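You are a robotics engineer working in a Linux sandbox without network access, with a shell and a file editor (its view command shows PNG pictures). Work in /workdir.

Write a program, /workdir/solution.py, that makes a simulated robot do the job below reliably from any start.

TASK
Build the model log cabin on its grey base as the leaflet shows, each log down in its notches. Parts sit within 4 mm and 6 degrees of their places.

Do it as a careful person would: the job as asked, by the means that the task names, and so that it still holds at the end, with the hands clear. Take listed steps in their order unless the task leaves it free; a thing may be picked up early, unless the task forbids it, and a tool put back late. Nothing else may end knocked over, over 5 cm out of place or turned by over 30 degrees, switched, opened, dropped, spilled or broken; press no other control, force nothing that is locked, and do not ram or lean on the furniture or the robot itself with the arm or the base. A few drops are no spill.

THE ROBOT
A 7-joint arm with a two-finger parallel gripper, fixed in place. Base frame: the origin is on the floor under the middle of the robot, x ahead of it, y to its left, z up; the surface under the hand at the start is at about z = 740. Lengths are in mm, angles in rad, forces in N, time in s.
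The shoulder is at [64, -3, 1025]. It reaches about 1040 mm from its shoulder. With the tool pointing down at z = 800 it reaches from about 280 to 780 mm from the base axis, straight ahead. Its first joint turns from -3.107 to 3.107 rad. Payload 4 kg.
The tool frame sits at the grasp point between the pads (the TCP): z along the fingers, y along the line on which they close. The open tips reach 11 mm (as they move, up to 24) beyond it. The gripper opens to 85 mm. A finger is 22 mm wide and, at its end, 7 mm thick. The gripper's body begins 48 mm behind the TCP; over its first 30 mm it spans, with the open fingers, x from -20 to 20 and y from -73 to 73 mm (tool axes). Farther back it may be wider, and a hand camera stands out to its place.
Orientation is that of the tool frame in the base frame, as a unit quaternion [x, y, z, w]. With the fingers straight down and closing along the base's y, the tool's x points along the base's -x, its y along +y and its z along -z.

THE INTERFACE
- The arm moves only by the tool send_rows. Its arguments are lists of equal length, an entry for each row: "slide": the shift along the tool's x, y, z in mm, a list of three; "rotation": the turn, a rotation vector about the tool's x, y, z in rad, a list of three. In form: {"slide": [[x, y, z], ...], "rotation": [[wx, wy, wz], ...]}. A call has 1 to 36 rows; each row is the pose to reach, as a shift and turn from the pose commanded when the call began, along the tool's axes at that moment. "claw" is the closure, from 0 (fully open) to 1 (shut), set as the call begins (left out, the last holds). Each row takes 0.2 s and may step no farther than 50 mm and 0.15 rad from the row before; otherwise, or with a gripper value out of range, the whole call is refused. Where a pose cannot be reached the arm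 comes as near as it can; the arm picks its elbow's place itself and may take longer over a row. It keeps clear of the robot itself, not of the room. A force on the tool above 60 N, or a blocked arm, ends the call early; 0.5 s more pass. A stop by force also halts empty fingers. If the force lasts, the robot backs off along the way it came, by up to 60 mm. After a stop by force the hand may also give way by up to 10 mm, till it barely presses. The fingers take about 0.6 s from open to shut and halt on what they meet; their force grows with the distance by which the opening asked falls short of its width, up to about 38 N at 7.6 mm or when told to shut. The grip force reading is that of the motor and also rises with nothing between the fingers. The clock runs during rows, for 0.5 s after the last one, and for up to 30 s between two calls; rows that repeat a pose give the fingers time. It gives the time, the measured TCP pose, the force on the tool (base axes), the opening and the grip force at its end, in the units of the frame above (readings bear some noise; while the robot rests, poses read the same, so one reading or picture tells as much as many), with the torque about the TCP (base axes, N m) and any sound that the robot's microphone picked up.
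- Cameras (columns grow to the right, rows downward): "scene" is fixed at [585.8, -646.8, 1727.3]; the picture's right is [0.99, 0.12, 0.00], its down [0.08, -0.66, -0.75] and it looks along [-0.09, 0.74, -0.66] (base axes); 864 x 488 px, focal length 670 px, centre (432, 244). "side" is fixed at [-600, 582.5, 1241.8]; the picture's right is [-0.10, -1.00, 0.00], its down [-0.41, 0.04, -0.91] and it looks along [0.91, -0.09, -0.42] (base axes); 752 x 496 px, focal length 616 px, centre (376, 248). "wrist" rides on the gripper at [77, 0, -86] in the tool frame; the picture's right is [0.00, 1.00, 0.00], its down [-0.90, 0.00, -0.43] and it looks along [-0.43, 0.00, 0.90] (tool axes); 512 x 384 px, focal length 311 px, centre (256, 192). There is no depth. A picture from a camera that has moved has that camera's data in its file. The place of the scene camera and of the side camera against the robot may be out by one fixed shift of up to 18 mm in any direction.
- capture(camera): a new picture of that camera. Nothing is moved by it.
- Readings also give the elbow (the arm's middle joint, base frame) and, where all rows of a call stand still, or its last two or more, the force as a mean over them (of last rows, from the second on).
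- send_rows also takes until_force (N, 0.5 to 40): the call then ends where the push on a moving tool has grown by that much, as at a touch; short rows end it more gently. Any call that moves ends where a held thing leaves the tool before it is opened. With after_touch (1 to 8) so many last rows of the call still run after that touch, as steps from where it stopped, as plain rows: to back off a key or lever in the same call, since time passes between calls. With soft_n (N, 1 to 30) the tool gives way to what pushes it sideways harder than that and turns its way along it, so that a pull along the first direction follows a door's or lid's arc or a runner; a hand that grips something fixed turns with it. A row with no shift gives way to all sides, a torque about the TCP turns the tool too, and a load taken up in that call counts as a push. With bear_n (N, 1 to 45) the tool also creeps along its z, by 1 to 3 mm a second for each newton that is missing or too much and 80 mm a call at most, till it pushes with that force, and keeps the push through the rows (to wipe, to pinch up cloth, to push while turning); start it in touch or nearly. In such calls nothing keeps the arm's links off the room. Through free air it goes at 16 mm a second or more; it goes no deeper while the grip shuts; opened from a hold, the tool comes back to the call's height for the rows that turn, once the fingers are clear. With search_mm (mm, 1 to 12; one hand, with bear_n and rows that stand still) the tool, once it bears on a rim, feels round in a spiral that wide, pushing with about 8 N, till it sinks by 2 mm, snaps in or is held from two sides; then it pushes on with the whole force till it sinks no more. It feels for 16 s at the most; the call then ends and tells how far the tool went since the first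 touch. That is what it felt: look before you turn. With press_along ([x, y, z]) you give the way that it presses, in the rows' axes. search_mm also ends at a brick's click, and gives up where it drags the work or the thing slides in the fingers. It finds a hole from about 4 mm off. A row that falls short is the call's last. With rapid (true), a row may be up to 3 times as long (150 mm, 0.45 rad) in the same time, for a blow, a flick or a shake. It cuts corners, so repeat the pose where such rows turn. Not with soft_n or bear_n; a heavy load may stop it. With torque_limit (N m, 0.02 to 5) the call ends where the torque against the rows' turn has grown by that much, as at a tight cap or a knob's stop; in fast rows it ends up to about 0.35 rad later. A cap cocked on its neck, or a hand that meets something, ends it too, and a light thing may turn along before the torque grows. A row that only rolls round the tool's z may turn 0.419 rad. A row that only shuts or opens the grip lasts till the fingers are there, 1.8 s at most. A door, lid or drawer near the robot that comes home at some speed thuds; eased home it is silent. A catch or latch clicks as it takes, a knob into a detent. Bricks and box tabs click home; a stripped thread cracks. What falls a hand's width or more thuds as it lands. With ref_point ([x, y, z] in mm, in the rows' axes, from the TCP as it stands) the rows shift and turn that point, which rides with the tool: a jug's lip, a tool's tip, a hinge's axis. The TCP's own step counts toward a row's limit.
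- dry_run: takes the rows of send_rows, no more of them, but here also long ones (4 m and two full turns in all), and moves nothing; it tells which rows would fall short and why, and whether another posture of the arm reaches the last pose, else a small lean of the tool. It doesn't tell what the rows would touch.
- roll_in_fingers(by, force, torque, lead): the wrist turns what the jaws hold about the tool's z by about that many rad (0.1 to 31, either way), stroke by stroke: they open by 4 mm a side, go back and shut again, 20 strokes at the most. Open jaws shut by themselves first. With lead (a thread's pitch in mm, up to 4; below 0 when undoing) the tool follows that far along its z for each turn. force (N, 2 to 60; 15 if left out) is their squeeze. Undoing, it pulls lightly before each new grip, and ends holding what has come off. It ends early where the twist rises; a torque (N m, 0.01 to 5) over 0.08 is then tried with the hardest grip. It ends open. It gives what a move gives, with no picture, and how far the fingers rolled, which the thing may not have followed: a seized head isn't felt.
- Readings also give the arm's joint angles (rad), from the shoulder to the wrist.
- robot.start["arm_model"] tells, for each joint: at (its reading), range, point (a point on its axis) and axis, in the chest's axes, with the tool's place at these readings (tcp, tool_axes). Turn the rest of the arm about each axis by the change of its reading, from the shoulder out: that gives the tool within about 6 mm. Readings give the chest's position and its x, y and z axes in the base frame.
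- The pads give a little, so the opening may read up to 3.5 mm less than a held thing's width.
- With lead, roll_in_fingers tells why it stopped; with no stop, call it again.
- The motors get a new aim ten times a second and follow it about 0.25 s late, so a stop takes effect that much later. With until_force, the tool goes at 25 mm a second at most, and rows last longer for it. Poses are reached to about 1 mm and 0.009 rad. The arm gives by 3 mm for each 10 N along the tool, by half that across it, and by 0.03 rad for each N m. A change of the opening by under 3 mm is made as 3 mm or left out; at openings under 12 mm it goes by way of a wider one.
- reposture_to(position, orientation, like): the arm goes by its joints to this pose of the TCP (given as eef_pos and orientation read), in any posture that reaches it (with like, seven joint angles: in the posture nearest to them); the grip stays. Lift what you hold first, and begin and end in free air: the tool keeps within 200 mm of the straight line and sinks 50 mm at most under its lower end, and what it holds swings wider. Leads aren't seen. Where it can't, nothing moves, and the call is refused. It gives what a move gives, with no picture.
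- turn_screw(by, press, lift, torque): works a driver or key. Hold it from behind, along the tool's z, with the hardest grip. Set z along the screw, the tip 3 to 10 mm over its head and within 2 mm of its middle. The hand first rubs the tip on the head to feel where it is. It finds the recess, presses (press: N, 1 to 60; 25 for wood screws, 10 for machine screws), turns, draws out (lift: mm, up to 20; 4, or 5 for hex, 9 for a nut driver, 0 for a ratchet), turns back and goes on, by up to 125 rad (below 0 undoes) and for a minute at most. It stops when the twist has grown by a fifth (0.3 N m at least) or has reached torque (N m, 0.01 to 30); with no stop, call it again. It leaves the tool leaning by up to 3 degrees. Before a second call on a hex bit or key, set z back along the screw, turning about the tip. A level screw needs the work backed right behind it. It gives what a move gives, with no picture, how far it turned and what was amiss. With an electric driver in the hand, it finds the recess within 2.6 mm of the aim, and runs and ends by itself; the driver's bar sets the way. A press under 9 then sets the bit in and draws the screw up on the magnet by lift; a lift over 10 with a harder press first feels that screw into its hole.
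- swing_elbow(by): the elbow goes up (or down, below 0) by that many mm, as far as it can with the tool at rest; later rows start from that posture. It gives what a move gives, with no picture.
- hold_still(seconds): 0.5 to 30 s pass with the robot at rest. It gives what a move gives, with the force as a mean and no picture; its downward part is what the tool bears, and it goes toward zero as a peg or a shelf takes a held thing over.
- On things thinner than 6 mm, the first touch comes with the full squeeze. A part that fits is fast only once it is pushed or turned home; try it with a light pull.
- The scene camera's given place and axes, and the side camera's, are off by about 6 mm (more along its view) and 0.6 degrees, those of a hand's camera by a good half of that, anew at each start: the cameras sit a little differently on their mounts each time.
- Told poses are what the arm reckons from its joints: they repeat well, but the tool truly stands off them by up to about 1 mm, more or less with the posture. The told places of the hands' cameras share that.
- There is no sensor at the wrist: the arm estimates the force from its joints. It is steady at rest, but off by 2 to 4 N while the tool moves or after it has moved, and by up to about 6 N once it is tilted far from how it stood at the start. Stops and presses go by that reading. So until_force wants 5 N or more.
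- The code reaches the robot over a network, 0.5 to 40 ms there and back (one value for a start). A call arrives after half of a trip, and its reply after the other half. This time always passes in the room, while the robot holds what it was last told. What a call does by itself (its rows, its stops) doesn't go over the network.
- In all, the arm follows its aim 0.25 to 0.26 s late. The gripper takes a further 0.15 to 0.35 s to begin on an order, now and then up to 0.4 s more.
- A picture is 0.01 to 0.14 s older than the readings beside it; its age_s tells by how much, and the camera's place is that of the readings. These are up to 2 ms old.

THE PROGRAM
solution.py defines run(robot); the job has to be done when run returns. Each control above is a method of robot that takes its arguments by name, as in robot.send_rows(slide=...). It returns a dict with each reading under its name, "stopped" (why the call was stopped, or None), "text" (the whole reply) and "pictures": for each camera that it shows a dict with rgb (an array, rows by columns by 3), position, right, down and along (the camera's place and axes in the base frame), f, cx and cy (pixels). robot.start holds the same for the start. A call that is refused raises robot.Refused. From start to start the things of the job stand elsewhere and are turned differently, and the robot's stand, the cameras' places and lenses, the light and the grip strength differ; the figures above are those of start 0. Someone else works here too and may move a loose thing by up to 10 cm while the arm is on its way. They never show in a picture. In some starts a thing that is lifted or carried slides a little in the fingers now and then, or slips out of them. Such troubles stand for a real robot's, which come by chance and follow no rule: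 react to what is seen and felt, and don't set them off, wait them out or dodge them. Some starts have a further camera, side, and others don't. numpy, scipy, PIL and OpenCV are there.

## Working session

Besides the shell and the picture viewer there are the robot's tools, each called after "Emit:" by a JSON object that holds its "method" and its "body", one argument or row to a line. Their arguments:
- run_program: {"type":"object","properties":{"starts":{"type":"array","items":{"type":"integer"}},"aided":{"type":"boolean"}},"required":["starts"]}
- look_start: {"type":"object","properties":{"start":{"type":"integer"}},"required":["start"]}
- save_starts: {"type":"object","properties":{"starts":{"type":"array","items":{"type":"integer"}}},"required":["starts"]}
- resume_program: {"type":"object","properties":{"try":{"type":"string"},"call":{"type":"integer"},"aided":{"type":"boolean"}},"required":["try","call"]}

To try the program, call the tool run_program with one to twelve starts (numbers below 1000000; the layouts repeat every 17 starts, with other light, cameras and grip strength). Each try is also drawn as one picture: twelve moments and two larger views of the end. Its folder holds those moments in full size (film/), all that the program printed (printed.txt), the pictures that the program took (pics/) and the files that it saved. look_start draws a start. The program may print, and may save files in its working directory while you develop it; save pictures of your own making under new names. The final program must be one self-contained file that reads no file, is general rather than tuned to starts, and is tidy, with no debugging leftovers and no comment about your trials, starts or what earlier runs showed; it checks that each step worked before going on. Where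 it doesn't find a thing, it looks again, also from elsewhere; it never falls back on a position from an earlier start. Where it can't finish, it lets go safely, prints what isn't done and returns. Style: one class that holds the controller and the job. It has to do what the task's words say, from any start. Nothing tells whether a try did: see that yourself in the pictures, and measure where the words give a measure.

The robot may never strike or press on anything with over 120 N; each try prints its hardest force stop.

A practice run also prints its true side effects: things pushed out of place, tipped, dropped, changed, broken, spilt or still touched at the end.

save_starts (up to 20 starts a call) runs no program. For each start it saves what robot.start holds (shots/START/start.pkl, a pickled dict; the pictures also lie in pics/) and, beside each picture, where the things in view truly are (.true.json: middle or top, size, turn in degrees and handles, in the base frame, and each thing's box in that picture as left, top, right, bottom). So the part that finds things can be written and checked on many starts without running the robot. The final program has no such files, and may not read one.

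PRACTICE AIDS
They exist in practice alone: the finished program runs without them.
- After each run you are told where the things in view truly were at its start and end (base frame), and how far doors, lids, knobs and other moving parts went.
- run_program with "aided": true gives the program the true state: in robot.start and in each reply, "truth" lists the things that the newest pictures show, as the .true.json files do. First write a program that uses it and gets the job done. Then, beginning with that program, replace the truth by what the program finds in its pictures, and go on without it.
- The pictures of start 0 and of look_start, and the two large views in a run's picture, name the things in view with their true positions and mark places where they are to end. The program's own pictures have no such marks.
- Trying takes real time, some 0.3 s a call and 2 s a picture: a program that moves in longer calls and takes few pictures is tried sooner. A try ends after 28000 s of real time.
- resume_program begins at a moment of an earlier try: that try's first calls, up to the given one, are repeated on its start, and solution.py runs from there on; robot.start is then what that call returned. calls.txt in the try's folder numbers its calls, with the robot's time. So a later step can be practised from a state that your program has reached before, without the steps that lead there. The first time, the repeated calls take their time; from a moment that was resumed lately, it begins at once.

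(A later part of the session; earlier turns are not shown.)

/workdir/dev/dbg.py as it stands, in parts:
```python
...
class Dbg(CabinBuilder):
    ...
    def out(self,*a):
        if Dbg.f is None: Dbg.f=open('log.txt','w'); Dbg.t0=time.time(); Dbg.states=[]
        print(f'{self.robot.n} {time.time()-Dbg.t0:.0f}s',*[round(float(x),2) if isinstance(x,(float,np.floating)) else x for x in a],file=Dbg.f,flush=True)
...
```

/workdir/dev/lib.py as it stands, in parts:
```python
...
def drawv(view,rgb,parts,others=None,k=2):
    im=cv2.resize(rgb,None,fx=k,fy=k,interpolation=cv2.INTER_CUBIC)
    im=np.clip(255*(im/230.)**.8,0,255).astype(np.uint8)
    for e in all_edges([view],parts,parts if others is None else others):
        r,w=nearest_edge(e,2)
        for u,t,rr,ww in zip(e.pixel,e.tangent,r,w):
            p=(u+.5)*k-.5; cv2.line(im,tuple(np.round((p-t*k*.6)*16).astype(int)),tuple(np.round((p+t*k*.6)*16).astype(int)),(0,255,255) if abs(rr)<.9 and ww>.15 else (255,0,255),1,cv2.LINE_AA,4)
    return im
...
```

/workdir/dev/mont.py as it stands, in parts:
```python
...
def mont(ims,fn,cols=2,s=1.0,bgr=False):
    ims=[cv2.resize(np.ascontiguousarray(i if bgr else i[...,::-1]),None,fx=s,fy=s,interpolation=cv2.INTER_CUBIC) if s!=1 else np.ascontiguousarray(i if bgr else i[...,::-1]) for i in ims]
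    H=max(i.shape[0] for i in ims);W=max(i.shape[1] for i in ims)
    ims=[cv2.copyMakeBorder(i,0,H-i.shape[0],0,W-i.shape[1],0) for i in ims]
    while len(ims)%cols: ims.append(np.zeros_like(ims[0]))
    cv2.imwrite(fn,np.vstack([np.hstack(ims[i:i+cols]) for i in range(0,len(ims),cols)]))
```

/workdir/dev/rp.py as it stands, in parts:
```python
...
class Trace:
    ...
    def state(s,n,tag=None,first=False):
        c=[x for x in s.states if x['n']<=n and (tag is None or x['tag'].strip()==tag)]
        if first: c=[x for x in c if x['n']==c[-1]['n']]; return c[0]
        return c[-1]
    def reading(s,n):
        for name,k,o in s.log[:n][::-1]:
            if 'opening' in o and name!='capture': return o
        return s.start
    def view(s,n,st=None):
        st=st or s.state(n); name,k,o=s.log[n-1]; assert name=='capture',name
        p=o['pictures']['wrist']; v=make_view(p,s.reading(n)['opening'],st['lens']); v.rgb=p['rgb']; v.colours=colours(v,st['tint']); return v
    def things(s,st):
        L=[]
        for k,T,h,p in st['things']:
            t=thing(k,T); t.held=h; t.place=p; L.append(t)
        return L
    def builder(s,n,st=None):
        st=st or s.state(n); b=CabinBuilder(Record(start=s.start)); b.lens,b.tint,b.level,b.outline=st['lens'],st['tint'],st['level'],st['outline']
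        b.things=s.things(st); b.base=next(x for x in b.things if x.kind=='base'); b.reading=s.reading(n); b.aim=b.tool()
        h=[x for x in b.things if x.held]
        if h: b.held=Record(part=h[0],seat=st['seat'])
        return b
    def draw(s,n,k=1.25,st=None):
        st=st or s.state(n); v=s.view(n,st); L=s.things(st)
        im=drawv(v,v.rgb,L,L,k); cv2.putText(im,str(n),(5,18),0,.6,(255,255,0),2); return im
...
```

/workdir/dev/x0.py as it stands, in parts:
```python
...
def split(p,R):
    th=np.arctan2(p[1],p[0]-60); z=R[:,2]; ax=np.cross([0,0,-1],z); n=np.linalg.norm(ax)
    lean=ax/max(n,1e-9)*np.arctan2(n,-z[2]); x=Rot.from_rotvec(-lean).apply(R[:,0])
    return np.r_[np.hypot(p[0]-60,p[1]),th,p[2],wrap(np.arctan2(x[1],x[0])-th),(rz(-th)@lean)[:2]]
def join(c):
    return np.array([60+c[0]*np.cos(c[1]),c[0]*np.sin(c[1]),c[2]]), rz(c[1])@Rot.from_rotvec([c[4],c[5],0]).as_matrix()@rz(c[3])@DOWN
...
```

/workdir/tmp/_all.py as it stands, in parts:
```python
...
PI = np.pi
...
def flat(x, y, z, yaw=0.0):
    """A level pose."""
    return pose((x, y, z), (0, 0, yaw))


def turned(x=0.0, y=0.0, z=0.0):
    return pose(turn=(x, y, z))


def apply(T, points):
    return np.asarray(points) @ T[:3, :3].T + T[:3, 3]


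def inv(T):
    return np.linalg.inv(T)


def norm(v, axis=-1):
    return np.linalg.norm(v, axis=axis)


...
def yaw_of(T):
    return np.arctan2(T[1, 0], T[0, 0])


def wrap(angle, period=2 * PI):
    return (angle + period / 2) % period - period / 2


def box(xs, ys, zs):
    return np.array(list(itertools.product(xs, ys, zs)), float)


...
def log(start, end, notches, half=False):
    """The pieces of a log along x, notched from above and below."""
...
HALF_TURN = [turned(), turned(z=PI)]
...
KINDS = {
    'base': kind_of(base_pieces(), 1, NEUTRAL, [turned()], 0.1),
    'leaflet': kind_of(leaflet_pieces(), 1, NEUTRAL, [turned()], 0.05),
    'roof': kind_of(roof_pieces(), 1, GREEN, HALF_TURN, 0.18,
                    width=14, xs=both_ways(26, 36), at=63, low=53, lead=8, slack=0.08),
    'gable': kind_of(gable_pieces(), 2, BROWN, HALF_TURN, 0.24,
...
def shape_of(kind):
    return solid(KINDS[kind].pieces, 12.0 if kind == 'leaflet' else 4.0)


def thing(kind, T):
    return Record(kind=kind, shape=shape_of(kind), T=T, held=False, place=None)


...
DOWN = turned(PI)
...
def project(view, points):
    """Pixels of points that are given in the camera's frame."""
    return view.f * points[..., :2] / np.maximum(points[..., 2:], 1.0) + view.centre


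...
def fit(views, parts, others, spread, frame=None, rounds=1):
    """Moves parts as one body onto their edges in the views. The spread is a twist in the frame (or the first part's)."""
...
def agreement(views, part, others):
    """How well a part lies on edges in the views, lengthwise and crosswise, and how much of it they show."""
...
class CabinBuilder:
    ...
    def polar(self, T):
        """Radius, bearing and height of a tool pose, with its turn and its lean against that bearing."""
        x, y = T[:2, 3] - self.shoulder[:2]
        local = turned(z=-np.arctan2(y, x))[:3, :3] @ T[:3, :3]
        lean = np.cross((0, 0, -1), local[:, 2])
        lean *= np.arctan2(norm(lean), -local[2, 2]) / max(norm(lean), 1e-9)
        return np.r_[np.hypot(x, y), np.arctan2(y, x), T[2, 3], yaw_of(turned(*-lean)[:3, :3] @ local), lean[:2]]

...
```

```bash
cd /workdir/dev; cat > a1.py <<'E'
from rp import *
for run in sys.argv[1:]:
    t=Trace(run); print('==',run); E=[]; prev=None
    for st in t.states:
        if st['tag'].strip()!='held': continue
        k,T=[(k,T) for k,T,h,p in st['things'] if h][0]
        o=t.log[st['n']-1][2]; tr=[x for x in o.get('truth',[]) if x['name'].endswith(k)]
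        if not tr: continue
        x=min(tr,key=lambda x:norm(np.array(x['centre'])-T[:3,3]))
        d=T[:3,3]-x['centre']; yaw=yaw_of(T); dl=apply(turned(z=-yaw),d); dy=np.degrees(wrap(yaw-np.radians(x['yaw']),PI))
        tilt=np.degrees(np.arccos(abs(T[2,2]))); 
        tool=T@inv(st['seat']); rel=apply(inv(tool),np.array(x['centre'],float))
        slid=prev is not None and prev[0]==k and st['n']-prev[1]<6 and (norm(rel-prev[2])>1.6)
        E.append(np.r_[dl,dy,tilt-x['tilt']])
        if np.abs(dl).max()>1.8 or abs(dy)>1.5 or abs(tilt-x['tilt'])>2 or slid: print(st['n'],k,dl,round(dy,1),'tilt',round(tilt,1),x['tilt'],'slid' if slid else '',rel-prev[2] if slid else '')
        prev=(k,st['n'],rel)
    E=np.array(E); print('mean',E.mean(0),'sd',E.std(0))
E
python a1.py 008_start0 008_start1 008_start2 008_start3; cd ..; grep -A22 -E "^(19[6-9]|20[0-2]) .*grip" runs/008_start2/log.txt | cut -c1-130 | head -24;  grep -B8 -A3 "^143 " runs/008_start3/log.txt | cut -c1-130
```

```text
== 008_start0
94 short log [ 0.77  1.05 -1.82] 0.1 tilt 1.4 2 slid [-0.75  1.85 -0.91]
107 short log [ 1.9   0.44 -0.38] -0.4 tilt 0.2 0  
170 short log [ 0.44  1.18 -1.59] 0.3 tilt 0.3 0 slid [ 0.39  1.98 -0.54]
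183 short log [ 1.34  0.46 -2.69] -0.3 tilt 2.3 0  
185 short log [ 1.53 -0.94 -2.66] 0.0 tilt 0.2 2  
187 short log [ 1.11 -0.91 -1.91] -0.0 tilt 0.2 2  
232 cross log [-0.86 -0.1  -1.93] -0.2 tilt 0.2 0  
243 long log [-1.94  1.03 -2.06] 0.3 tilt 1.1 1  
246 long log [-0.52 -0.42 -1.78] -0.0 tilt 0.7 1 slid [ 1.47  1.46 -0.13]
259 long log [-1.93 -0.1  -1.99] 0.4 tilt 0.8 1  
261 long log [-1.5   0.89 -2.31] -0.2 tilt 0.3 1  
mean [-0.32 -0.05 -1.26 -0.02 -0.18] sd [0.91 0.66 0.61 0.21 0.7 ]
== 008_start1
53 door [ 1.97 -0.74  1.14] 0.4 tilt 0.1 0 slid [-1.4  -0.74 -0.54]
113 short log [ 0.83 -0.76 -0.36] -0.1 tilt 0.9 1 slid [0.54 1.76 0.57]
mean [-0.18  0.04 -0.26  0.16 -0.53] sd [0.96 0.63 0.88 0.23 0.98]
== 008_start2
51 door [2.21 0.82 2.11] -0.6 tilt 0.4 0  
53 door [-0.48 -0.07  1.57] 0.1 tilt 0.2 0 slid [ 2.69 -0.85 -0.55]
55 door [-0.35 -0.11  2.19] 0.2 tilt 0.3 0  
68 cross log [ 0.27 -1.35  0.15] -0.0 tilt 0.1 1 slid [-0.85  2.06 -0.01]
98 short log [ 2.49  0.53 -0.39] -0.8 tilt 0.2 3 slid [ 0.79 -1.74  0.56]
100 short log [ 2.51  1.11 -0.48] -0.7 tilt 0.2 3  
173 short log [ 2.89 -0.23  0.  ] 0.4 tilt 0.2 1 slid [ 2.33 -1.07 -0.07]
175 short log [ 2.38  0.26 -0.93] 0.4 tilt 0.2 1  
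235 long log [2.37 0.06 0.22] -0.0 tilt 0.7 1  
237 long log [ 2.08 -0.34 -0.28] -0.1 tilt 0.2 0  
239 long log [2.53 0.23 0.05] -0.1 tilt 0.2 0  
mean [ 0.48  0.33  0.18  0.01 -0.39] sd [1.04 0.75 0.67 0.27 0.78]
== 008_start3
53 door [ 1.47 -1.3   1.5 ] -0.4 tilt 0.4 0 slid [-2.06 -0.29 -0.3 ]
68 cross log [-0.78 -1.54 -0.04] -0.5 tilt 0.1 1 slid [ 1.96 -0.64  0.31]
70 cross log [-0.16 -1.84 -0.08] -0.5 tilt 0.1 1  
98 short log [0.4  0.75 0.28] -0.4 tilt 0.1 3 slid [-0.07 -1.56  0.43]
100 short log [-0.34  0.56  0.31] -0.4 tilt 0.2 3  
115 short log [-0.3  -0.99  0.92] -0.1 tilt 0.0 3  
128 long log [-2.01  0.56  0.75] -0.3 tilt 0.1 1 slid [-0.72 -1.54 -0.46]
130 long log [-2.07  1.03  0.44] -0.3 tilt 0.2 1  
135 long log [-1.96  0.93  0.88] -0.3 tilt 0.1 0  
176 cross log [ 0.65  1.65 -0.09] -0.4 tilt 0.1 1 slid [ 1.43 -0.71  0.42]
178 cross log [ 0.71  1.95 -0.44] -0.4 tilt 0.2 1  
206 short log [ 0.3  -0.23  1.21] 0.4 tilt 0.8 3 slid [-1.68 -1.05  0.65]
208 short log [ 0.33 -0.14  0.98] -0.1 tilt 0.3 3  
264 long log [-2.03 -0.67  0.44] 0.1 tilt 0.2 1  
mean [-0.29  0.05  0.4  -0.18 -0.63] sd [0.91 1.06 0.64 0.31 1.07]
133 179s  cabin [ 0.94 -0.22  0.03  0.    0.01 -0.05]
135 180s   alt 0.53 0.35 [-0.21  0.04 -0.41  0.15  0.76  0.02]
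135 180s  held 0.63 [-0.02  0.02 -0.01  0.1   0.01 -0.  ] 22.0
135 180s  cabin [ 0.37  0.14 -0.03 -0.   -0.01  0.06]
136 181s    send None err [-0.03 -0.09 -0.32  0.13  0.14 -0.16] F [0.8, -0.3, 1.6] open 22.0 
139 182s  cabin [-0.6   0.18 -0.41  0.03 -0.03  0.01]
139 182s seated long log 0.69 [ 0.22  0.01  0.54  0.19  0.21 -0.03] 0.92
139 183s grip cross log 0.21 0.0 -0.0 32
143 185s    send stopped in row 6: the force on the tool changed by as much as was asked; the commanded pose now lies on the row's
144 186s grip cross log 0.21 0.0 -0.0 32
146 187s  confirm cross log False [551.66 280.47 751.13] [-0.  0. -0. -0. -0.  0.] 0.0
146 187s FORGET cross log [551.66 280.47 751.13]
```

```bash
cd /workdir/dev; sed -n '/^19[4-9] .*grip/,/^245/p' ../runs/008_start2/log.txt | cut -c1-110 | head -50; python - <<'E'
from rp import *
t=Trace('008_start3')
for n in range(139,153):
    name,k,o=t.log[n-1]; print(n,name,o.get('eef_pos'),[(x['centre'],x['yaw'],x['tilt']) for x in o.get('truth',[]) if x['name']=='cross log' and x['centre'][1]>150])
E
python rp.py 008_start3 1 141 146 369 376
```

```text
194 254s grip long log 0.31 0.0 -0.0 32
198 257s    send None err [-0.2   0.19 -0.02 -0.12  0.02  0.14] F [1.7, 3.2, -1.7] open 32.5 
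199 257s    send None err [-0.1   0.09 -0.02 -0.11  0.02  0.12] F [1.6, 3.0, -1.7] open 22.0 
201 258s   alt 0.51 0.52 [ 0.16  0.02  0.05 -0.08  0.72  0.  ]
201 258s  held 0.61 [ 0.05  0.58  0.01 -0.39  0.02  0.13] 22.0
203 261s   alt 0.46 0.49 [ 0.03 -0.07  0.39 -0.17  0.93  0.12]
203 261s  held 0.56 [ 0.06  0.04 -0.01  0.05 -0.   -0.02] 22.0
203 261s  cabin [-0.18 -0.34  0.47  0.01  0.01  0.11]
205 263s   alt 0.47 0.53 [ 0.11 -0.1   0.66 -0.6   0.1  -0.02]
205 263s  held 0.56 [ 0.03 -0.   -0.    0.05 -0.   -0.01] 22.0
205 263s  cabin [ 0.05  0.05  0.27 -0.03  0.02 -0.17]
206 264s    send None err [ 0.67 -0.2  -3.81 -0.14  0.13 -0.1 ] F [2.2, 0.3, 5.4] open 22.0 
208 265s   alt 0.48 0.57 [ 0.08 -0.1   0.88 -0.62 -0.19  0.  ]
208 265s  held 0.58 [ 0.01 -0.04  0.01  0.11  0.   -0.  ] 22.0
208 265s  cabin [-0.06  0.09  0.05  0.02 -0.01  0.07]
210 266s   alt 0.48 0.58 [ 0.06 -0.12  1.26 -0.55 -0.03  0.14]
210 266s  held 0.58 [ 0.07 -0.13  1.26 -0.54 -0.03  0.14] 22.0
210 267s  cabin [-0.19  0.05  0.2  -0.01 -0.   -0.05]
211 268s    send stopped in row 5: the force on the tool changed by as much as was asked; the commanded pose n
213 269s   alt 0.58 0.59 [-0.01 -0.05  0.04 -0.43  0.02 -0.04]
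213 269s  held 0.7 [ 0.   -0.01  0.01 -0.12  0.   -0.01] 22.0
213 270s  cabin [-0.07 -0.13 -0.22 -0.01  0.   -0.05]
215 271s   alt 0.6 0.61 [-0.01 -0.06 -0.   -0.45 -0.01 -0.03]
215 271s  held 0.72 [-0.   -0.03  0.01 -0.15  0.   -0.01] 22.0
215 271s  cabin [-0.07  0.41 -0.08  0.    0.   -0.03]
216 272s    send stopped in row 5: the force on the tool changed by as much as was asked; the commanded pose n
218 273s   alt 0.56 0.55 [-0.03 -0.07 -0.08 -0.48  0.21 -0.05]
218 273s  held 0.67 [-0.   -0.03  0.   -0.13  0.01 -0.01] 22.0
218 273s  cabin [-0.09 -0.02  0.06  0.01  0.    0.01]
220 274s   alt 0.57 0.56 [-0.02 -0.05  0.05 -0.4   0.17 -0.03]
220 274s  held 0.68 [-0.   -0.02  0.01 -0.13  0.01 -0.  ] 22.0
220 274s  cabin [ 0.09 -0.28  0.09  0.01 -0.01  0.  ]
220 274s ASIDE
222 277s   alt 0.62 0.57 [-0.03  0.06 -1.06  0.34  0.26 -0.04]
222 277s  held 0.75 [-0.    0.04 -0.06 -0.11 -0.01 -0.01] 22.0
224 278s   alt 0.63 0.63 [-0.   -0.04  0.01 -0.32  0.02 -0.02]
224 278s  held 0.76 [-0.   -0.05 -0.   -0.17  0.01 -0.02] 22.0
225 279s    send None err [ 0.62 -0.63 -0.59  0.38  0.06 -0.16] F [1.5, 3.4, 2.3] open 22.0 
228 281s grip long log 0.37 -0.0 0.1 32
232 283s    send None err [-0.02  0.03  0.03 -0.03 -0.1   0.08] F [1.2, 2.8, -0.5] open 31.5 
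233 284s    send None err [-0.01  0.03  0.13 -0.02 -0.08  0.07] F [1.2, 2.8, -0.5] open 22.0 
235 285s   alt 0.37 0.5 [1.48 0.09 0.29 0.38 0.06 0.03]
235 285s  held 0.5 [1.6  0.38 0.37 0.62 0.12 0.19] 22.0
237 288s   alt 0.48 0.48 [-0.09  0.03  0.19  0.1   0.11 -0.02]
237 288s  held 0.58 [0.   0.   0.04 0.09 0.01 0.  ] 22.0
237 288s  cabin [-0.09  0.28 -0.42 -0.   -0.01  0.03]
239 289s   alt 0.47 0.46 [-0.16 -0.02  0.26 -0.19  0.16 -0.  ]
239 289s  held 0.57 [-0.    0.    0.03 -0.02 -0.   -0.05] 22.0
239 289s  cabin [-0.03  0.02  0.24 -0.01 -0.01  0.04]
240 290s    send None err [ 0.33  0.42 -0.11 -0.07  0.04 -0.15] F [1.5, 2.6, 0.7] open 22.0 
139 capture None [([550.0, 281.0, 751.0], -8.0, 0), ([548.0, 358.0, 751.0], 168.0, 0), ([486.0, 529.0, 751.0], -46.0, 0), ([625.0, 523.0, 751.0], -114.0, 0)]
140 send_rows [550.7, 281.1, 836.6] [([550.0, 281.0, 751.0], -8.0, 0), ([548.0, 358.0, 751.0], 168.0, 0), ([486.0, 529.0, 751.0], -46.0, 0), ([625.0, 523.0, 751.0], -114.0, 0)]
141 capture None [([550.0, 281.0, 751.0], -8.0, 0), ([548.0, 358.0, 751.0], 168.0, 0), ([486.0, 529.0, 751.0], -46.0, 0), ([625.0, 523.0, 751.0], -114.0, 0)]
142 send_rows [551.2, 281.4, 820.8] [([550.0, 281.0, 751.0], -8.0, 0), ([548.0, 358.0, 751.0], 168.0, 0), ([486.0, 529.0, 751.0], -46.0, 0), ([625.0, 523.0, 751.0], -114.0, 0)]
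143 send_rows [550.8, 280.9, 779.9] [([507.0, 315.0, 751.0], -8.0, 0), ([548.0, 358.0, 751.0], 168.0, 0), ([486.0, 529.0, 751.0], -46.0, 0), ([625.0, 523.0, 751.0], -114.0, 0)]
144 send_rows [551.4, 281.2, 835.8] [([506.0, 315.0, 751.0], -8.0, 0), ([548.0, 358.0, 751.0], 168.0, 0), ([486.0, 529.0, 751.0], -46.0, 0), ([625.0, 523.0, 751.0], -114.0, 0)]
145 send_rows [551.2, 281.0, 835.2] [([506.0, 315.0, 751.0], -8.0, 0), ([548.0, 358.0, 751.0], 168.0, 0), ([486.0, 529.0, 751.0], -46.0, 0), ([625.0, 523.0, 751.0], -114.0, 0)]
146 capture None [([506.0, 315.0, 751.0], -8.0, 0), ([548.0, 358.0, 751.0], 168.0, 0), ([486.0, 529.0, 751.0], -46.0, 0), ([625.0, 523.0, 751.0], -114.0, 0)]
147 send_rows [542.2, 176.6, 1029.3] [([506.0, 315.0, 751.0], -8.0, 0), ([548.0, 358.0, 751.0], 168.0, 0), ([486.0, 529.0, 751.0], -46.0, 0), ([625.0, 523.0, 751.0], -114.0, 0)]
148 capture None [([506.0, 315.0, 751.0], -8.0, 0), ([548.0, 358.0, 751.0], 168.0, 0), ([486.0, 529.0, 751.0], -46.0, 0), ([625.0, 523.0, 751.0], -114.0, 0)]
149 send_rows [421.8, 208.4, 1028.4] [([506.0, 315.0, 751.0], -8.0, 0), ([548.0, 358.0, 751.0], 168.0, 0), ([486.0, 529.0, 751.0], -46.0, 0), ([625.0, 523.0, 751.0], -114.0, 0)]
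150 capture None [([506.0, 315.0, 751.0], -8.0, 0), ([548.0, 358.0, 751.0], 168.0, 0), ([486.0, 529.0, 751.0], -46.0, 0), ([625.0, 523.0, 751.0], -114.0, 0)]
151 send_rows [456.6, 327.9, 1028.5] [([506.0, 315.0, 751.0], -8.0, 0), ([548.0, 358.0, 751.0], 168.0, 0), ([486.0, 529.0, 751.0], -46.0, 0), ([625.0, 523.0, 751.0], -114.0, 0)]
152 capture None [([506.0, 315.0, 751.0], -8.0, 0), ([548.0, 358.0, 751.0], 168.0, 0), ([486.0, 529.0, 751.0], -46.0, 0), ([625.0, 523.0, 751.0], -114.0, 0)]
```

View /workdir/tmp/o.png

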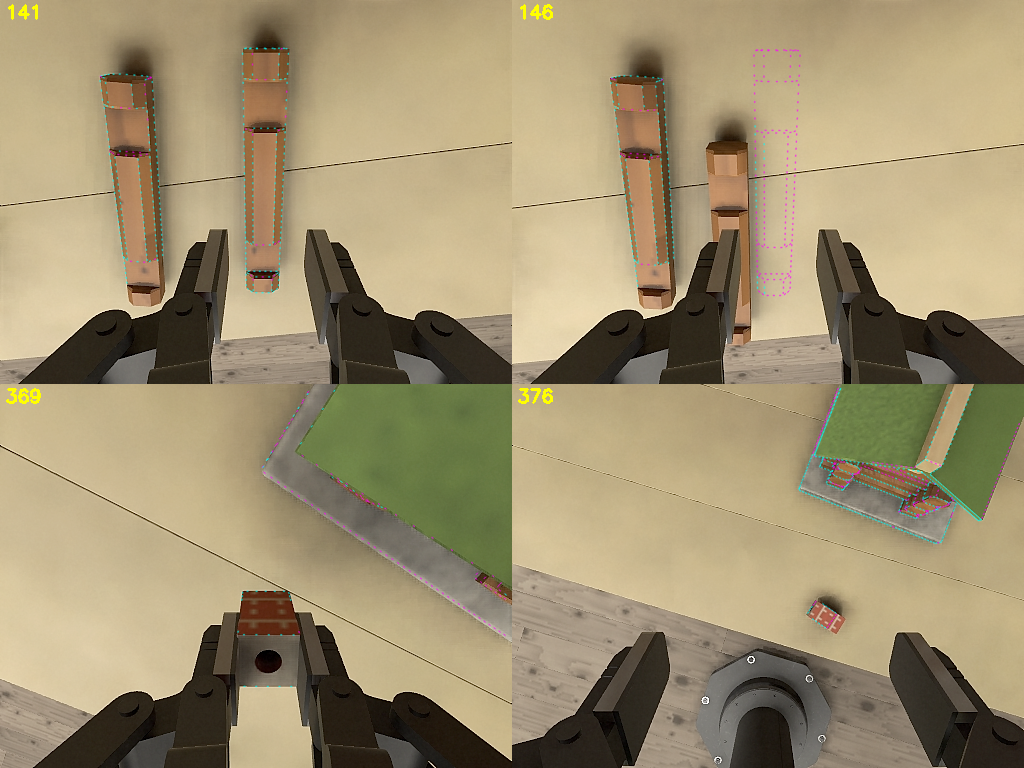

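```bash
cd /workdir/dev; python - <<'E'
from rp import *
t=Trace('008_start2')
for n in (210,211,216,240,243):
    name,k,o=t.log[n-1]; st=t.state(n)
    B=flat(476,360,740,np.radians(-36))@flat(0,6,0)
    print(n,[(x['name'][:5],apply(inv(B),np.array(x['centre'],float)).round(1).tolist(),x['yaw'],x['tilt']) for x in o['truth'] if x['centre'][2]>785 and 'door' not in x['name']])
    print('   est',[(k[:5],(apply(inv(B),T[:3,3])).round(1).tolist(),round(np.degrees(yaw_of(T)),1)) for k,T,h,p in st['things'] if T[2,3]>785 or k=='base'])
ims=[t.draw(210,1),t.draw(406,1)]
t=Trace('008_start1'); ims+=[t.draw(166,1),t.draw(168,1)]
mont(ims,'/workdir/tmp/o.png')
t=Trace('008_start0'); b=t.builder(312)
for x in b.things:
    if x.place is None or x.kind=='base': print(x.kind,x.T[:3,3],np.degrees(yaw_of(x.T)),b.polar(x.T@DOWN)[:2])
E
```

```text
210 [('cross', [69.7, 0.1, 47.0], -126.0, 0), ('short', [-59.6, -48.1, 58.0], 144.0, 0), ('cross', [-69.9, 0.1, 47.0], 54.0, 0), ('short', [58.6, -47.5, 58.0], -36.0, 0), ('long ', [-2.2, 48.0, 67.0], -36.0, 1)]
   est [('base', [-2.6, -0.1, 0.5], np.float64(-35.7)), ('long ', [-3.2, 47.8, 68.5], np.float64(144.4)), ('cross', [-72.7, -0.3, 47.5], np.float64(54.0)), ('cross', [68.3, -0.3, 47.5], np.float64(54.1)), ('short', [-61.2, -48.5, 58.5], np.float64(144.3)), ('short', [57.0, -48.2, 58.5], np.float64(-36.3))]
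211 [('cross', [70.5, 0.7, 47.0], -126.0, 3), ('short', [-58.8, -47.5, 58.0], 144.0, 1), ('cross', [-69.9, 0.1, 47.0], 54.0, 3), ('short', [59.4, -46.9, 58.0], -36.0, 1), ('long ', [-2.2, 48.0, 63.0], -36.0, 0)]
   est [('base', [-2.6, -0.1, 0.5], np.float64(-35.7)), ('long ', [-3.2, 47.8, 68.5], np.float64(144.4)), ('cross', [-72.7, -0.3, 47.5], np.float64(54.0)), ('cross', [68.3, -0.3, 47.5], np.float64(54.1)), ('short', [-61.2, -48.5, 58.5], np.float64(144.3)), ('short', [57.0, -48.2, 58.5], np.float64(-36.3))]
216 [('cross', [70.5, 0.7, 47.0], -126.0, 3), ('short', [-58.8, -47.5, 58.0], 144.0, 1), ('cross', [-69.9, 0.1, 47.0], 54.0, 4), ('short', [60.0, -47.7, 58.0], -36.0, 1), ('long ', [-1.4, 48.6, 63.0], -36.0, 0)]
   est [('base', [-2.8, 0.2, 0.2], np.float64(-35.8)), ('long ', [-2.7, 48.2, 66.4], np.float64(144.3)), ('cross', [-72.8, 0.1, 47.2], np.float64(53.9)), ('cross', [68.2, -0.1, 47.2], np.float64(54.0)), ('short', [-61.4, -48.2, 58.2], np.float64(144.3)), ('short', [56.9, -48.0, 58.2], np.float64(-36.4))]
240 [('cross', [69.1, 1.0, 47.0], -126.0, 0), ('short', [-58.8, -47.5, 58.0], 144.0, 0), ('cross', [-69.9, 0.1, 47.0], 54.0, 0), ('short', [60.0, -47.7, 58.0], -36.0, 0), ('long ', [-0.8, 47.8, 58.0], -36.0, 0)]
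   est [('base', [-2.9, 0.2, 0.2], np.float64(-35.7)), ('long ', [-2.5, 48.2, 66.1], np.float64(143.9)), ('cross', [-72.9, 0.0, 47.1], np.float64(54.0)), ('cross', [68.1, -0.0, 47.2], np.float64(54.1)), ('short', [-61.5, -48.3, 58.1], np.float64(144.3)), ('short', [56.8, -47.9, 58.2], np.float64(-36.3))]
243 [('cross', [69.1, 1.0, 47.0], -126.0, 0), ('short', [-58.8, -47.5, 58.0], 144.0, 0), ('cross', [-69.9, 0.1, 47.0], 54.0, 0), ('short', [60.0, -47.7, 58.0], -36.0, 0), ('long ', [-0.8, 47.8, 58.0], -36.0, 0)]
   est [('base', [-2.9, 0.0, -0.5], np.float64(-35.8)), ('long ', [-2.9, 47.8, 57.6], np.float64(144.4)), ('cross', [-72.9, -0.1, 46.5], np.float64(54.0)), ('cross', [68.1, -0.2, 46.6], np.float64(54.1)), ('short', [-61.5, -48.4, 57.5], np.float64(144.3)), ('short', [56.8, -48.1, 57.6], np.float64(-36.3))]
base [452.68 522.02 739.13] -45.0459215376031 [653.24   0.93]
leaflet [675.21 550.09 739.03] -43.12063861576479 [825.27   0.73]
roof [351.49 857.12 739.39] 168.9784264230423 [905.39   1.24]
beam [452.84 522.16 873.27] 134.95359767794528 [653.46   0.93]
chimney [288.34 654.95 758.95] 33.80396434563742 [693.67   1.24]
```

View /workdir/tmp/o.png

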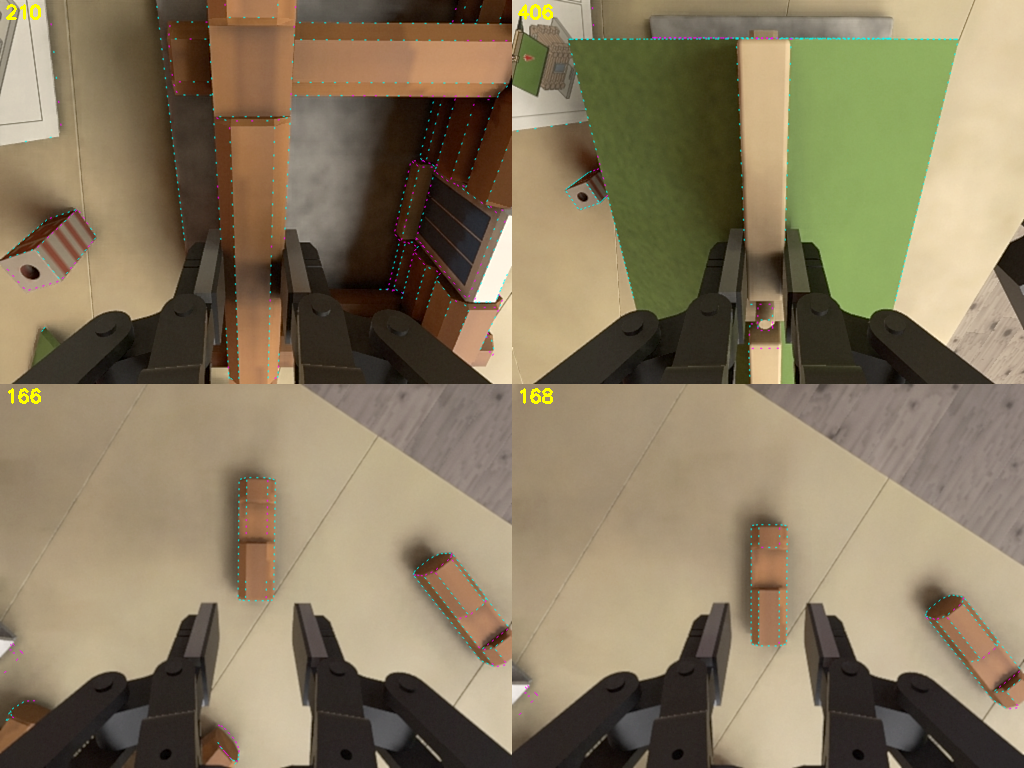

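```bash
cd /workdir/dev; python - <<'E'
from rp import *
t=Trace('008_start1'); ims=[]
for n in (166,168):
    st=t.state(n); v=t.view(n,st); L=t.things(st); p=min(L,key=lambda x:norm(x.T[:2,3]-(880,5)))
    for A in HALF_TURN:
        q=thing('short log',p.T@A); print(n,agreement([v],q,[]))
        ims.append(drawv(v,v.rgb,[q],[q],4)[320:1100,880:1180])
mont(ims,'/workdir/tmp/o.png',4,.7)
E
```

```text
166 (np.float64(0.6308165316384605), np.float64(120.13168181525876))
166 (np.float64(0.5969710631776242), np.float64(139.43330481756246))
168 (np.float64(0.6163127321159465), np.float64(126.06644226876153))
168 (np.float64(0.4911534147414022), np.float64(139.30533410938494))
```

View /workdir/tmp/o.png

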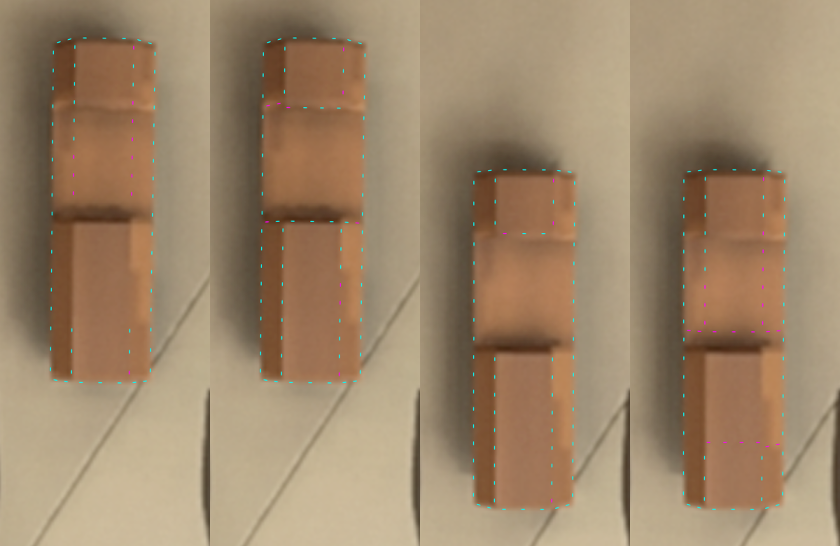

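```bash
cd /workdir/dev; cat > a2.py <<'E'
import sys,re,glob,numpy as np
for run in sys.argv[1:]:
  for fn in sorted(glob.glob(f'/workdir/runs/{run}*/log.txt')):
    print('==',fn.split('/')[-2]); kind=None; alt=''; last=None
    for l in open(fn):
        w=l.split()
        if w[2]=='grip': kind=' '.join(w[3:-4]); g=' '.join(w[-4:-1]); k=0
        if w[2]=='alt': alt=' '.join(w[3:5])
        if w[2]=='held':
            v=np.array(re.search(r'\[(.*)\]',l).group(1).split(),float); k+=1
            if np.abs(v[:3]).max()>1.5 or np.abs(v[3:]).max()>1.6: print(w[0],kind,g,'#',k,alt,v.round(1),w[-1])
E
python a2.py 008; python - <<'E'
from rp import *
t=Trace('008_start3'); ims=[]
for n in (51,53):
    ims.append(cv2.resize(t.log[n-1][2]['pictures']['wrist']['rgb'][150:350,156:356],None,fx=1.6,fy=1.6))
t2=Trace('008_start2')
for tt,n in ((t2,210),(t,378)):
    ims.append(cv2.resize(tt.log[n-1][2]['pictures']['wrist']['rgb'][(slice(100,300),slice(312,512)) if n==210 else (slice(100,300),slice(156,356))],None,fx=1.6,fy=1.6))
mont(ims,'/workdir/tmp/o.png',4)
E
```

```text
== 008_start0
92 short log 0.69 0.0 -0.0 # 1 0.46 0.6 [-0.   0.4 -0.2 -0.3 -1.6  0. ] 21.8
183 short log 0.71 0.0 0.2 # 1 0.45 0.58 [ 0.6 -0.2 -0.7  0.2  2.3 -0.3] 21.8
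213 cross log 0.1 0.0 -0.0 # 1 0.34 0.52 [-1.5  0.1 -0.   0.6 -0.1 -0.1] 21.8
289 gable 0.72 0.0 0.39 # 1 0.42 0.51 [-1.3 -0.1 -2.2 -0.8 -0.  -0. ] 12.1
== 008_start1
51 door 0.25 0.0 -0.0 # 1 0.2 0.37 [ 1.  -0.1  2.2  0.1  0.2 -0. ] 12.0
96 short log 0.85 0.0 -0.0 # 1 0.37 0.57 [-1.  -0.1 -0.9  0.1 -1.8 -0.1] 22.0
111 short log 0.6 0.0 -0.0 # 1 0.37 0.62 [ 1.6 -0.1 -0.6  0.5  1.1 -0.1] 22.0
160 cross log 0.15 0.0 -0.0 # 3 0.4 0.51 [ 0.   0.1  1.   0.3 -2.5  0.1] 22.0
== 008_start2
51 door 0.29 0.0 -0.0 # 1 0.24 0.42 [ 1.3 -0.3  2.5  0.3 -0.1 -0. ] 12.0
96 short log 0.63 0.0 0.2 # 1 0.11 0.56 [ 1.7  0.7 -0.3 -0.6  0.8  0. ] 22.0
111 short log 0.63 0.0 -0.0 # 1 0.41 0.63 [ 1.2  0.4  0.2 -0.3  1.6  0. ] 22.0
186 short log 5.4 -0.12 -0.3 # 1 0.43 0.64 [ 0.1 -0.7  0.6 -1.3 -2.7 -0.6] 22.0
235 long log 0.37 -0.0 0.1 # 1 0.37 0.5 [1.6 0.4 0.4 0.6 0.1 0.2] 22.0
342 beam 0.61 0.0 0.3 # 2 0.38 0.63 [0.4 0.1 1.8 0.  0.7 0.1] 12.0
344 beam 0.61 0.0 0.3 # 3 0.34 0.65 [ 0.7  0.1  1.7  0.  -1.4  0.1] 12.0
377 roof 0.26 0.0 -0.0 # 4 0.19 0.67 [ 3.  -0.1 -1.1 -0.  -2.9  0.1] 14.0
382 roof 0.26 0.0 -0.0 # 6 0.21 0.67 [ 2.6  0.  -1.   0.  -2.8 -0. ] 14.0
387 roof 0.26 0.0 -0.0 # 8 0.23 0.66 [ 2.6 -0.  -1.  -0.  -2.7 -0. ] 14.0
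404 roof 0.21 0.0 -0.0 # 1 0.53 0.66 [-0.2 -0.3  1.6  0.2 -0.1  0.1] 14.0
411 roof 0.21 0.0 -0.0 # 4 0.2 0.66 [ 2.9 -0.2 -1.1 -0.2 -3.  -0.1] 14.0
416 roof 0.21 0.0 -0.0 # 6 0.21 0.66 [ 2.8  0.  -1.2 -0.  -3.   0. ] 14.0
421 roof 0.21 0.0 -0.0 # 8 0.29 0.67 [ 2.8 -0.1 -1.4 -0.2 -3.  -0. ] 14.0
468 chimney 0.15 0.0 -0.0 # 1 0.17 0.78 [-0.3 -1.1  3.4  1.1  0.2 -0. ] 22.0
== 008_start3
51 door 0.15 0.0 -0.0 # 1 0.2 0.4 [ 0.7 -0.5  2.  -0.2  0.2 -0.1] 12.0
96 short log 0.73 0.0 0.2 # 1 0.27 0.67 [ 1.4  0.   0.8  0.3 -2.6  0.1] 22.4
111 short log 0.4 0.0 -0.0 # 1 0.39 0.61 [-0.9 -0.5  0.6  1.  -2.4  0.2] 22.0
204 short log 1.62 0.06 -0.0 # 1 0.35 0.56 [-0.6 -0.2 -0.1  2.5  0.6  0.1] 22.0
206 short log 1.62 0.06 -0.0 # 2 0.37 0.52 [ 0.2  0.1  1.5 -0.5  0.6 -0.1] 22.0
266 long log 0.11 0.0 -0.0 # 2 0.52 0.63 [ 1.8  0.  -0.4  0.4  0.1  0. ] 22.0
309 gable 3.57 -0.24 0.3 # 1 0.51 0.62 [-0.2  0.3 -1.1 -1.3  1.8 -0.2] 12.0
326 beam 0.39 0.0 -0.0 # 2 0.57 0.68 [-0.2  0.   0.9 -0.7  2.2  0.2] 12.0
339 roof 3.51 0.3 0.3 # 1 0.25 0.63 [ 0.2  4.4  0.9  3.4 -0.1  1. ] 14.4
369 chimney 0.29 0.0 0.1 # 1 0.46 0.82 [ 0.9 -0.2  2.9 -0.   0.9  0. ] 22.0
```

View /workdir/tmp/o.png

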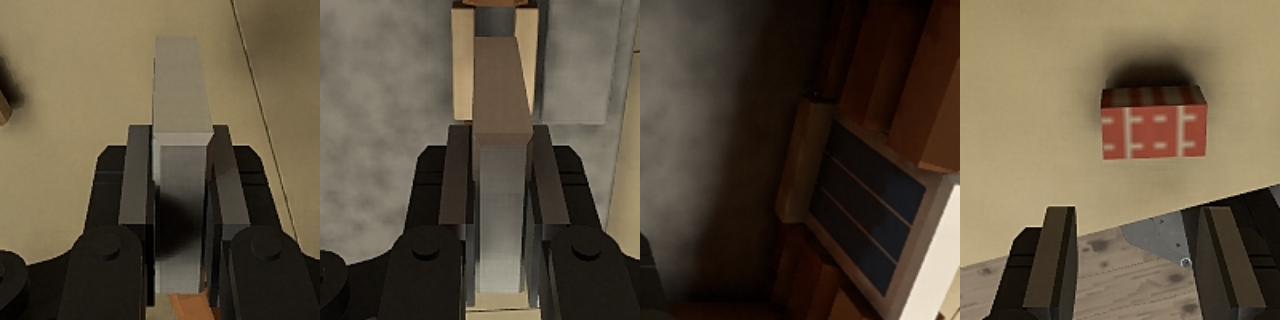

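```bash
cd /workdir/dev; cat > m9.py <<'E'
from rp import *
def setk(kind,pieces): KINDS[kind].pieces=pieces; shape_of.cache_clear()
def door(c=1.5,h=27,w=22): return [np.vstack([box((-w,w),(-6,6),(-h+c,h-c)),box((-w+c,w-c),(-6+c,6-c),(-h,h))])]
cases={'door':[('008_start0',51),('008_start1',51),('008_start2',51),('008_start3',51)],'chimney':[('008_start2',468),('008_start3',369),('007_start6',389)]}
D={}
for kind,cs in cases.items():
    for run,n in cs:
        t=Trace(run); sts=[s for s in t.states if s['tag'].strip()=='held' and s['n']>=n-3]; st=sts[0]; n=st['n']; v=t.view(n,st)
        prev=[s for s in t.states if s['n']<n][-1]
        # seat from the table pose and the closing reading
        T=[T for k,T,h,p in t.state(n-5,None)['things'] if k==kind][0]
        r=t.log[n-3][2]; b=t.builder(n,st); b.reading=r; b.bias=v.hand.T[:3,3]-t.reading(n)['eef_pos']; seat=inv(b.tool())@T
        D.setdefault(kind,[]).append((v,v.hand.T@st['seat'],seat))
ims=[]
for kind,models in (('door',[KINDS['door'].pieces,door(),door(1.2),door(2)]),('chimney',[[box((-w,w),(-w,w),(-h,h))] for w,h in ((10.5,20),(11,20),(11,19),(11,21))])):
    for i,m in enumerate(models):
        setk(kind,m); out=[]
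        for v,T,seat in D[kind]:
            p=thing(kind,T); p.held=True
            for _ in range(2): fit([v],[p],[],np.array([3,.8,3,.03,.05,.012]),None,1)
            out.append(np.r_[agreement([v],p,[])[0],(inv(v.hand.T)@p.T)[[0,2],3]-seat[[0,2],3]])
        print(kind,i,np.array(out).T.round(2).tolist())
        if i in (0,1): ims.append(drawv(v,v.rgb,[p],[p],3)[480:1020,620:920])
mont(ims,'/workdir/tmp/o.png',4)
E
python m9.py
```

```text
Traceback (most recent call last):
  File "/workdir/dev/m9.py", line 12, in <module>
    r=t.log[n-3][2]; b=t.builder(n,st); b.reading=r; b.bias=v.hand.T[:3,3]-t.reading(n)['eef_pos']; seat=inv(b.tool())@T
                                                                                                             ~~~~~~^^
  File "/workdir/tmp/_all.py", line 637, in tool
    return pose(self.reading['eef_pos'] + self.bias, Rotation.from_quat(self.reading['orientation']).as_rotvec())
                ~~~~~~~~~~~~^^^^^^^^^^^
KeyError: 'eef_pos'
```

View /workdir/tmp/o.png

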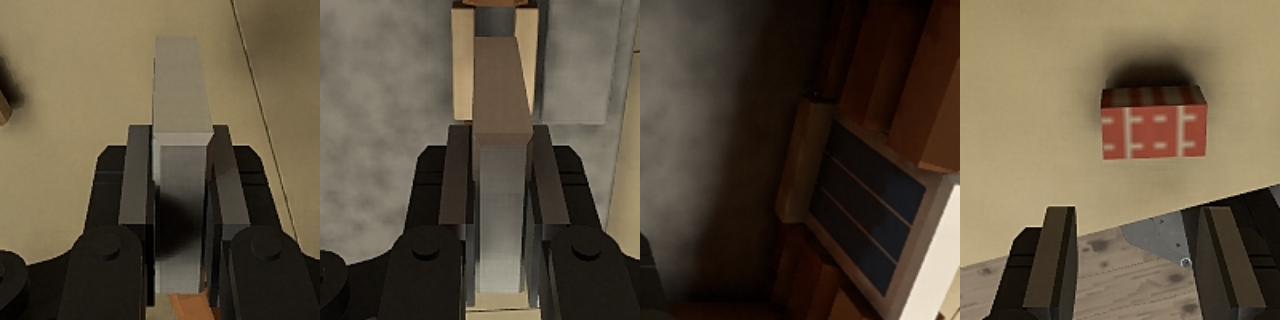

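```bash
cd /workdir/dev; sed -i "s/sts=\[s for s in t.states if s\['tag'\].strip()=='held' and s\['n'\]>=n-3\]; st=sts\[0\]; n=st\['n'\]/st=[s for s in t.states if s['tag'].strip()=='held' and [k for k,T,h,p in s['things'] if h]==[kind]][0]; n=st['n']/" m9.py; python m9.py
```

```text
door 0 [[0.45, 0.36, 0.41, 0.4], [1.21, 1.34, 1.38, 0.55], [-0.59, -2.45, -3.13, -1.98]]
door 1 [[0.49, 0.43, 0.57, 0.49], [1.88, -0.0, -0.04, 0.59], [-1.14, -1.24, -1.94, -2.06]]
door 2 [[0.51, 0.42, 0.59, 0.47], [1.59, -0.09, 0.0, 0.4], [-0.63, -0.83, -1.79, -1.67]]
door 3 [[0.58, 0.39, 0.58, 0.47], [1.67, 0.39, 0.54, 0.98], [-1.39, -1.91, -2.81, -2.78]]
chimney 0 [[0.79, 0.85, 0.84], [1.22, 1.1, 1.88], [-3.52, -3.39, -1.89]]
chimney 1 [[0.46, 0.58, 0.52], [1.3, 0.19, 1.72], [-3.18, -2.78, -2.47]]
chimney 2 [[0.58, 0.72, 0.58], [1.51, -0.2, 1.92], [-4.22, -2.07, -2.3]]
chimney 3 [[0.34, 0.58, 0.3], [1.45, 0.09, 1.83], [-2.3, -2.68, -1.63]]
```

View /workdir/tmp/o.png

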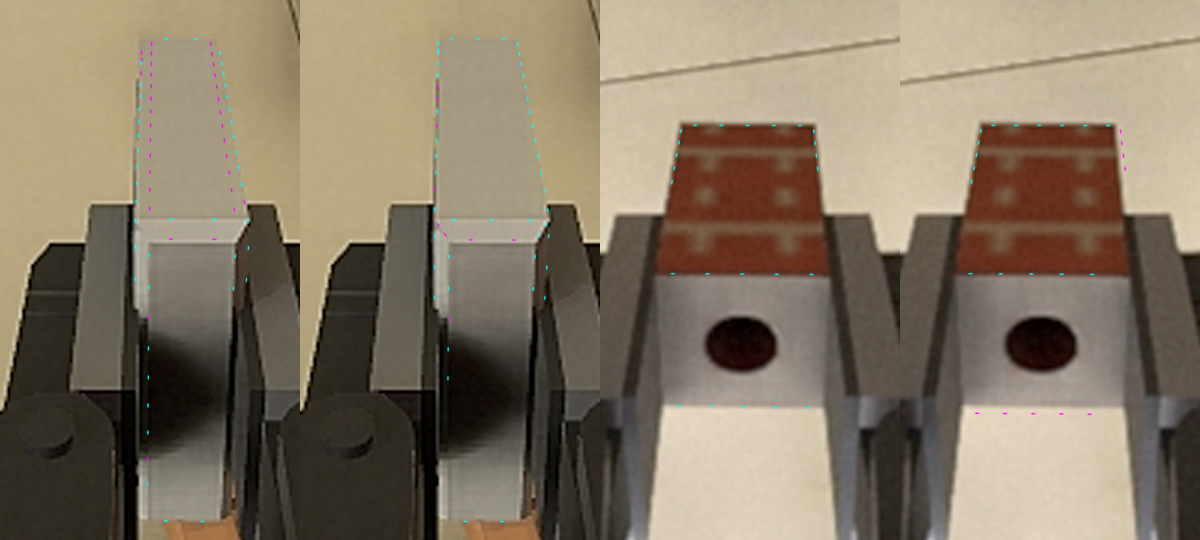

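```bash
cd /workdir/dev; cat > m10.py <<'E'
from rp import *
def setk(kind,pieces): KINDS[kind].pieces=pieces; shape_of.cache_clear()
t=Trace('008_start3'); V=[t.view(n) for n in range(371,433) if t.log[n-1][0]=='capture']; lv=t.state(400)['level']
V=V[:4]+V[7:8]+V[11:13]+V[16:17]
best=[]
for w,h in itertools.product((10.25,10.5,10.75,11),(20,21,21.5,22,22.5,23)):
    setk('chimney',[box((-w,w),(-w,w),(-h,h))]); r=[]
    for yaw in ([best[0][3]] if best else np.arange(0,PI,.3)):
        p=thing('chimney',flat(464,48,lv+w,yaw)@turned(y=PI/2)); fit(V,[p],[],np.array([3,3,.3,0,0,.15]),flat(*p.T[:3,3]),2); r.append((agreement(V,p,[])[0],w,h,yaw,p.T))
    best.append(max(r,key=lambda x:x[0]))
print(np.array([b[0] for b in best]).reshape(4,-1)); s,w,h,yaw,T=max(best,key=lambda x:x[0]); print(T[:3,3],w,h)
setk('chimney',[box((-w,w),(-w,w),(-h,h))]); p=thing('chimney',T); ims=[]
for v in V:
    u=project(v,apply(inv(v.eye),T[:3,3]))*3; im=np.pad(drawv(v,v.rgb,[p],[p],3),((150,150),(150,150),(0,0))); x,y=u.astype(int)
    if 0<x<1536 and 0<y<1152: ims.append(im[y+30:y+270,x:x+300])
mont(ims,'/workdir/tmp/o.png',4)
E
python m10.py
```

```text
[[0.45 0.43 0.41 0.37 0.35 0.36]
 [0.53 0.5  0.47 0.39 0.41 0.41]
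 [0.58 0.54 0.51 0.43 0.46 0.43]
 [0.58 0.55 0.53 0.44 0.44 0.43]]
[462.36  49.02 750.68] 10.75 20
```

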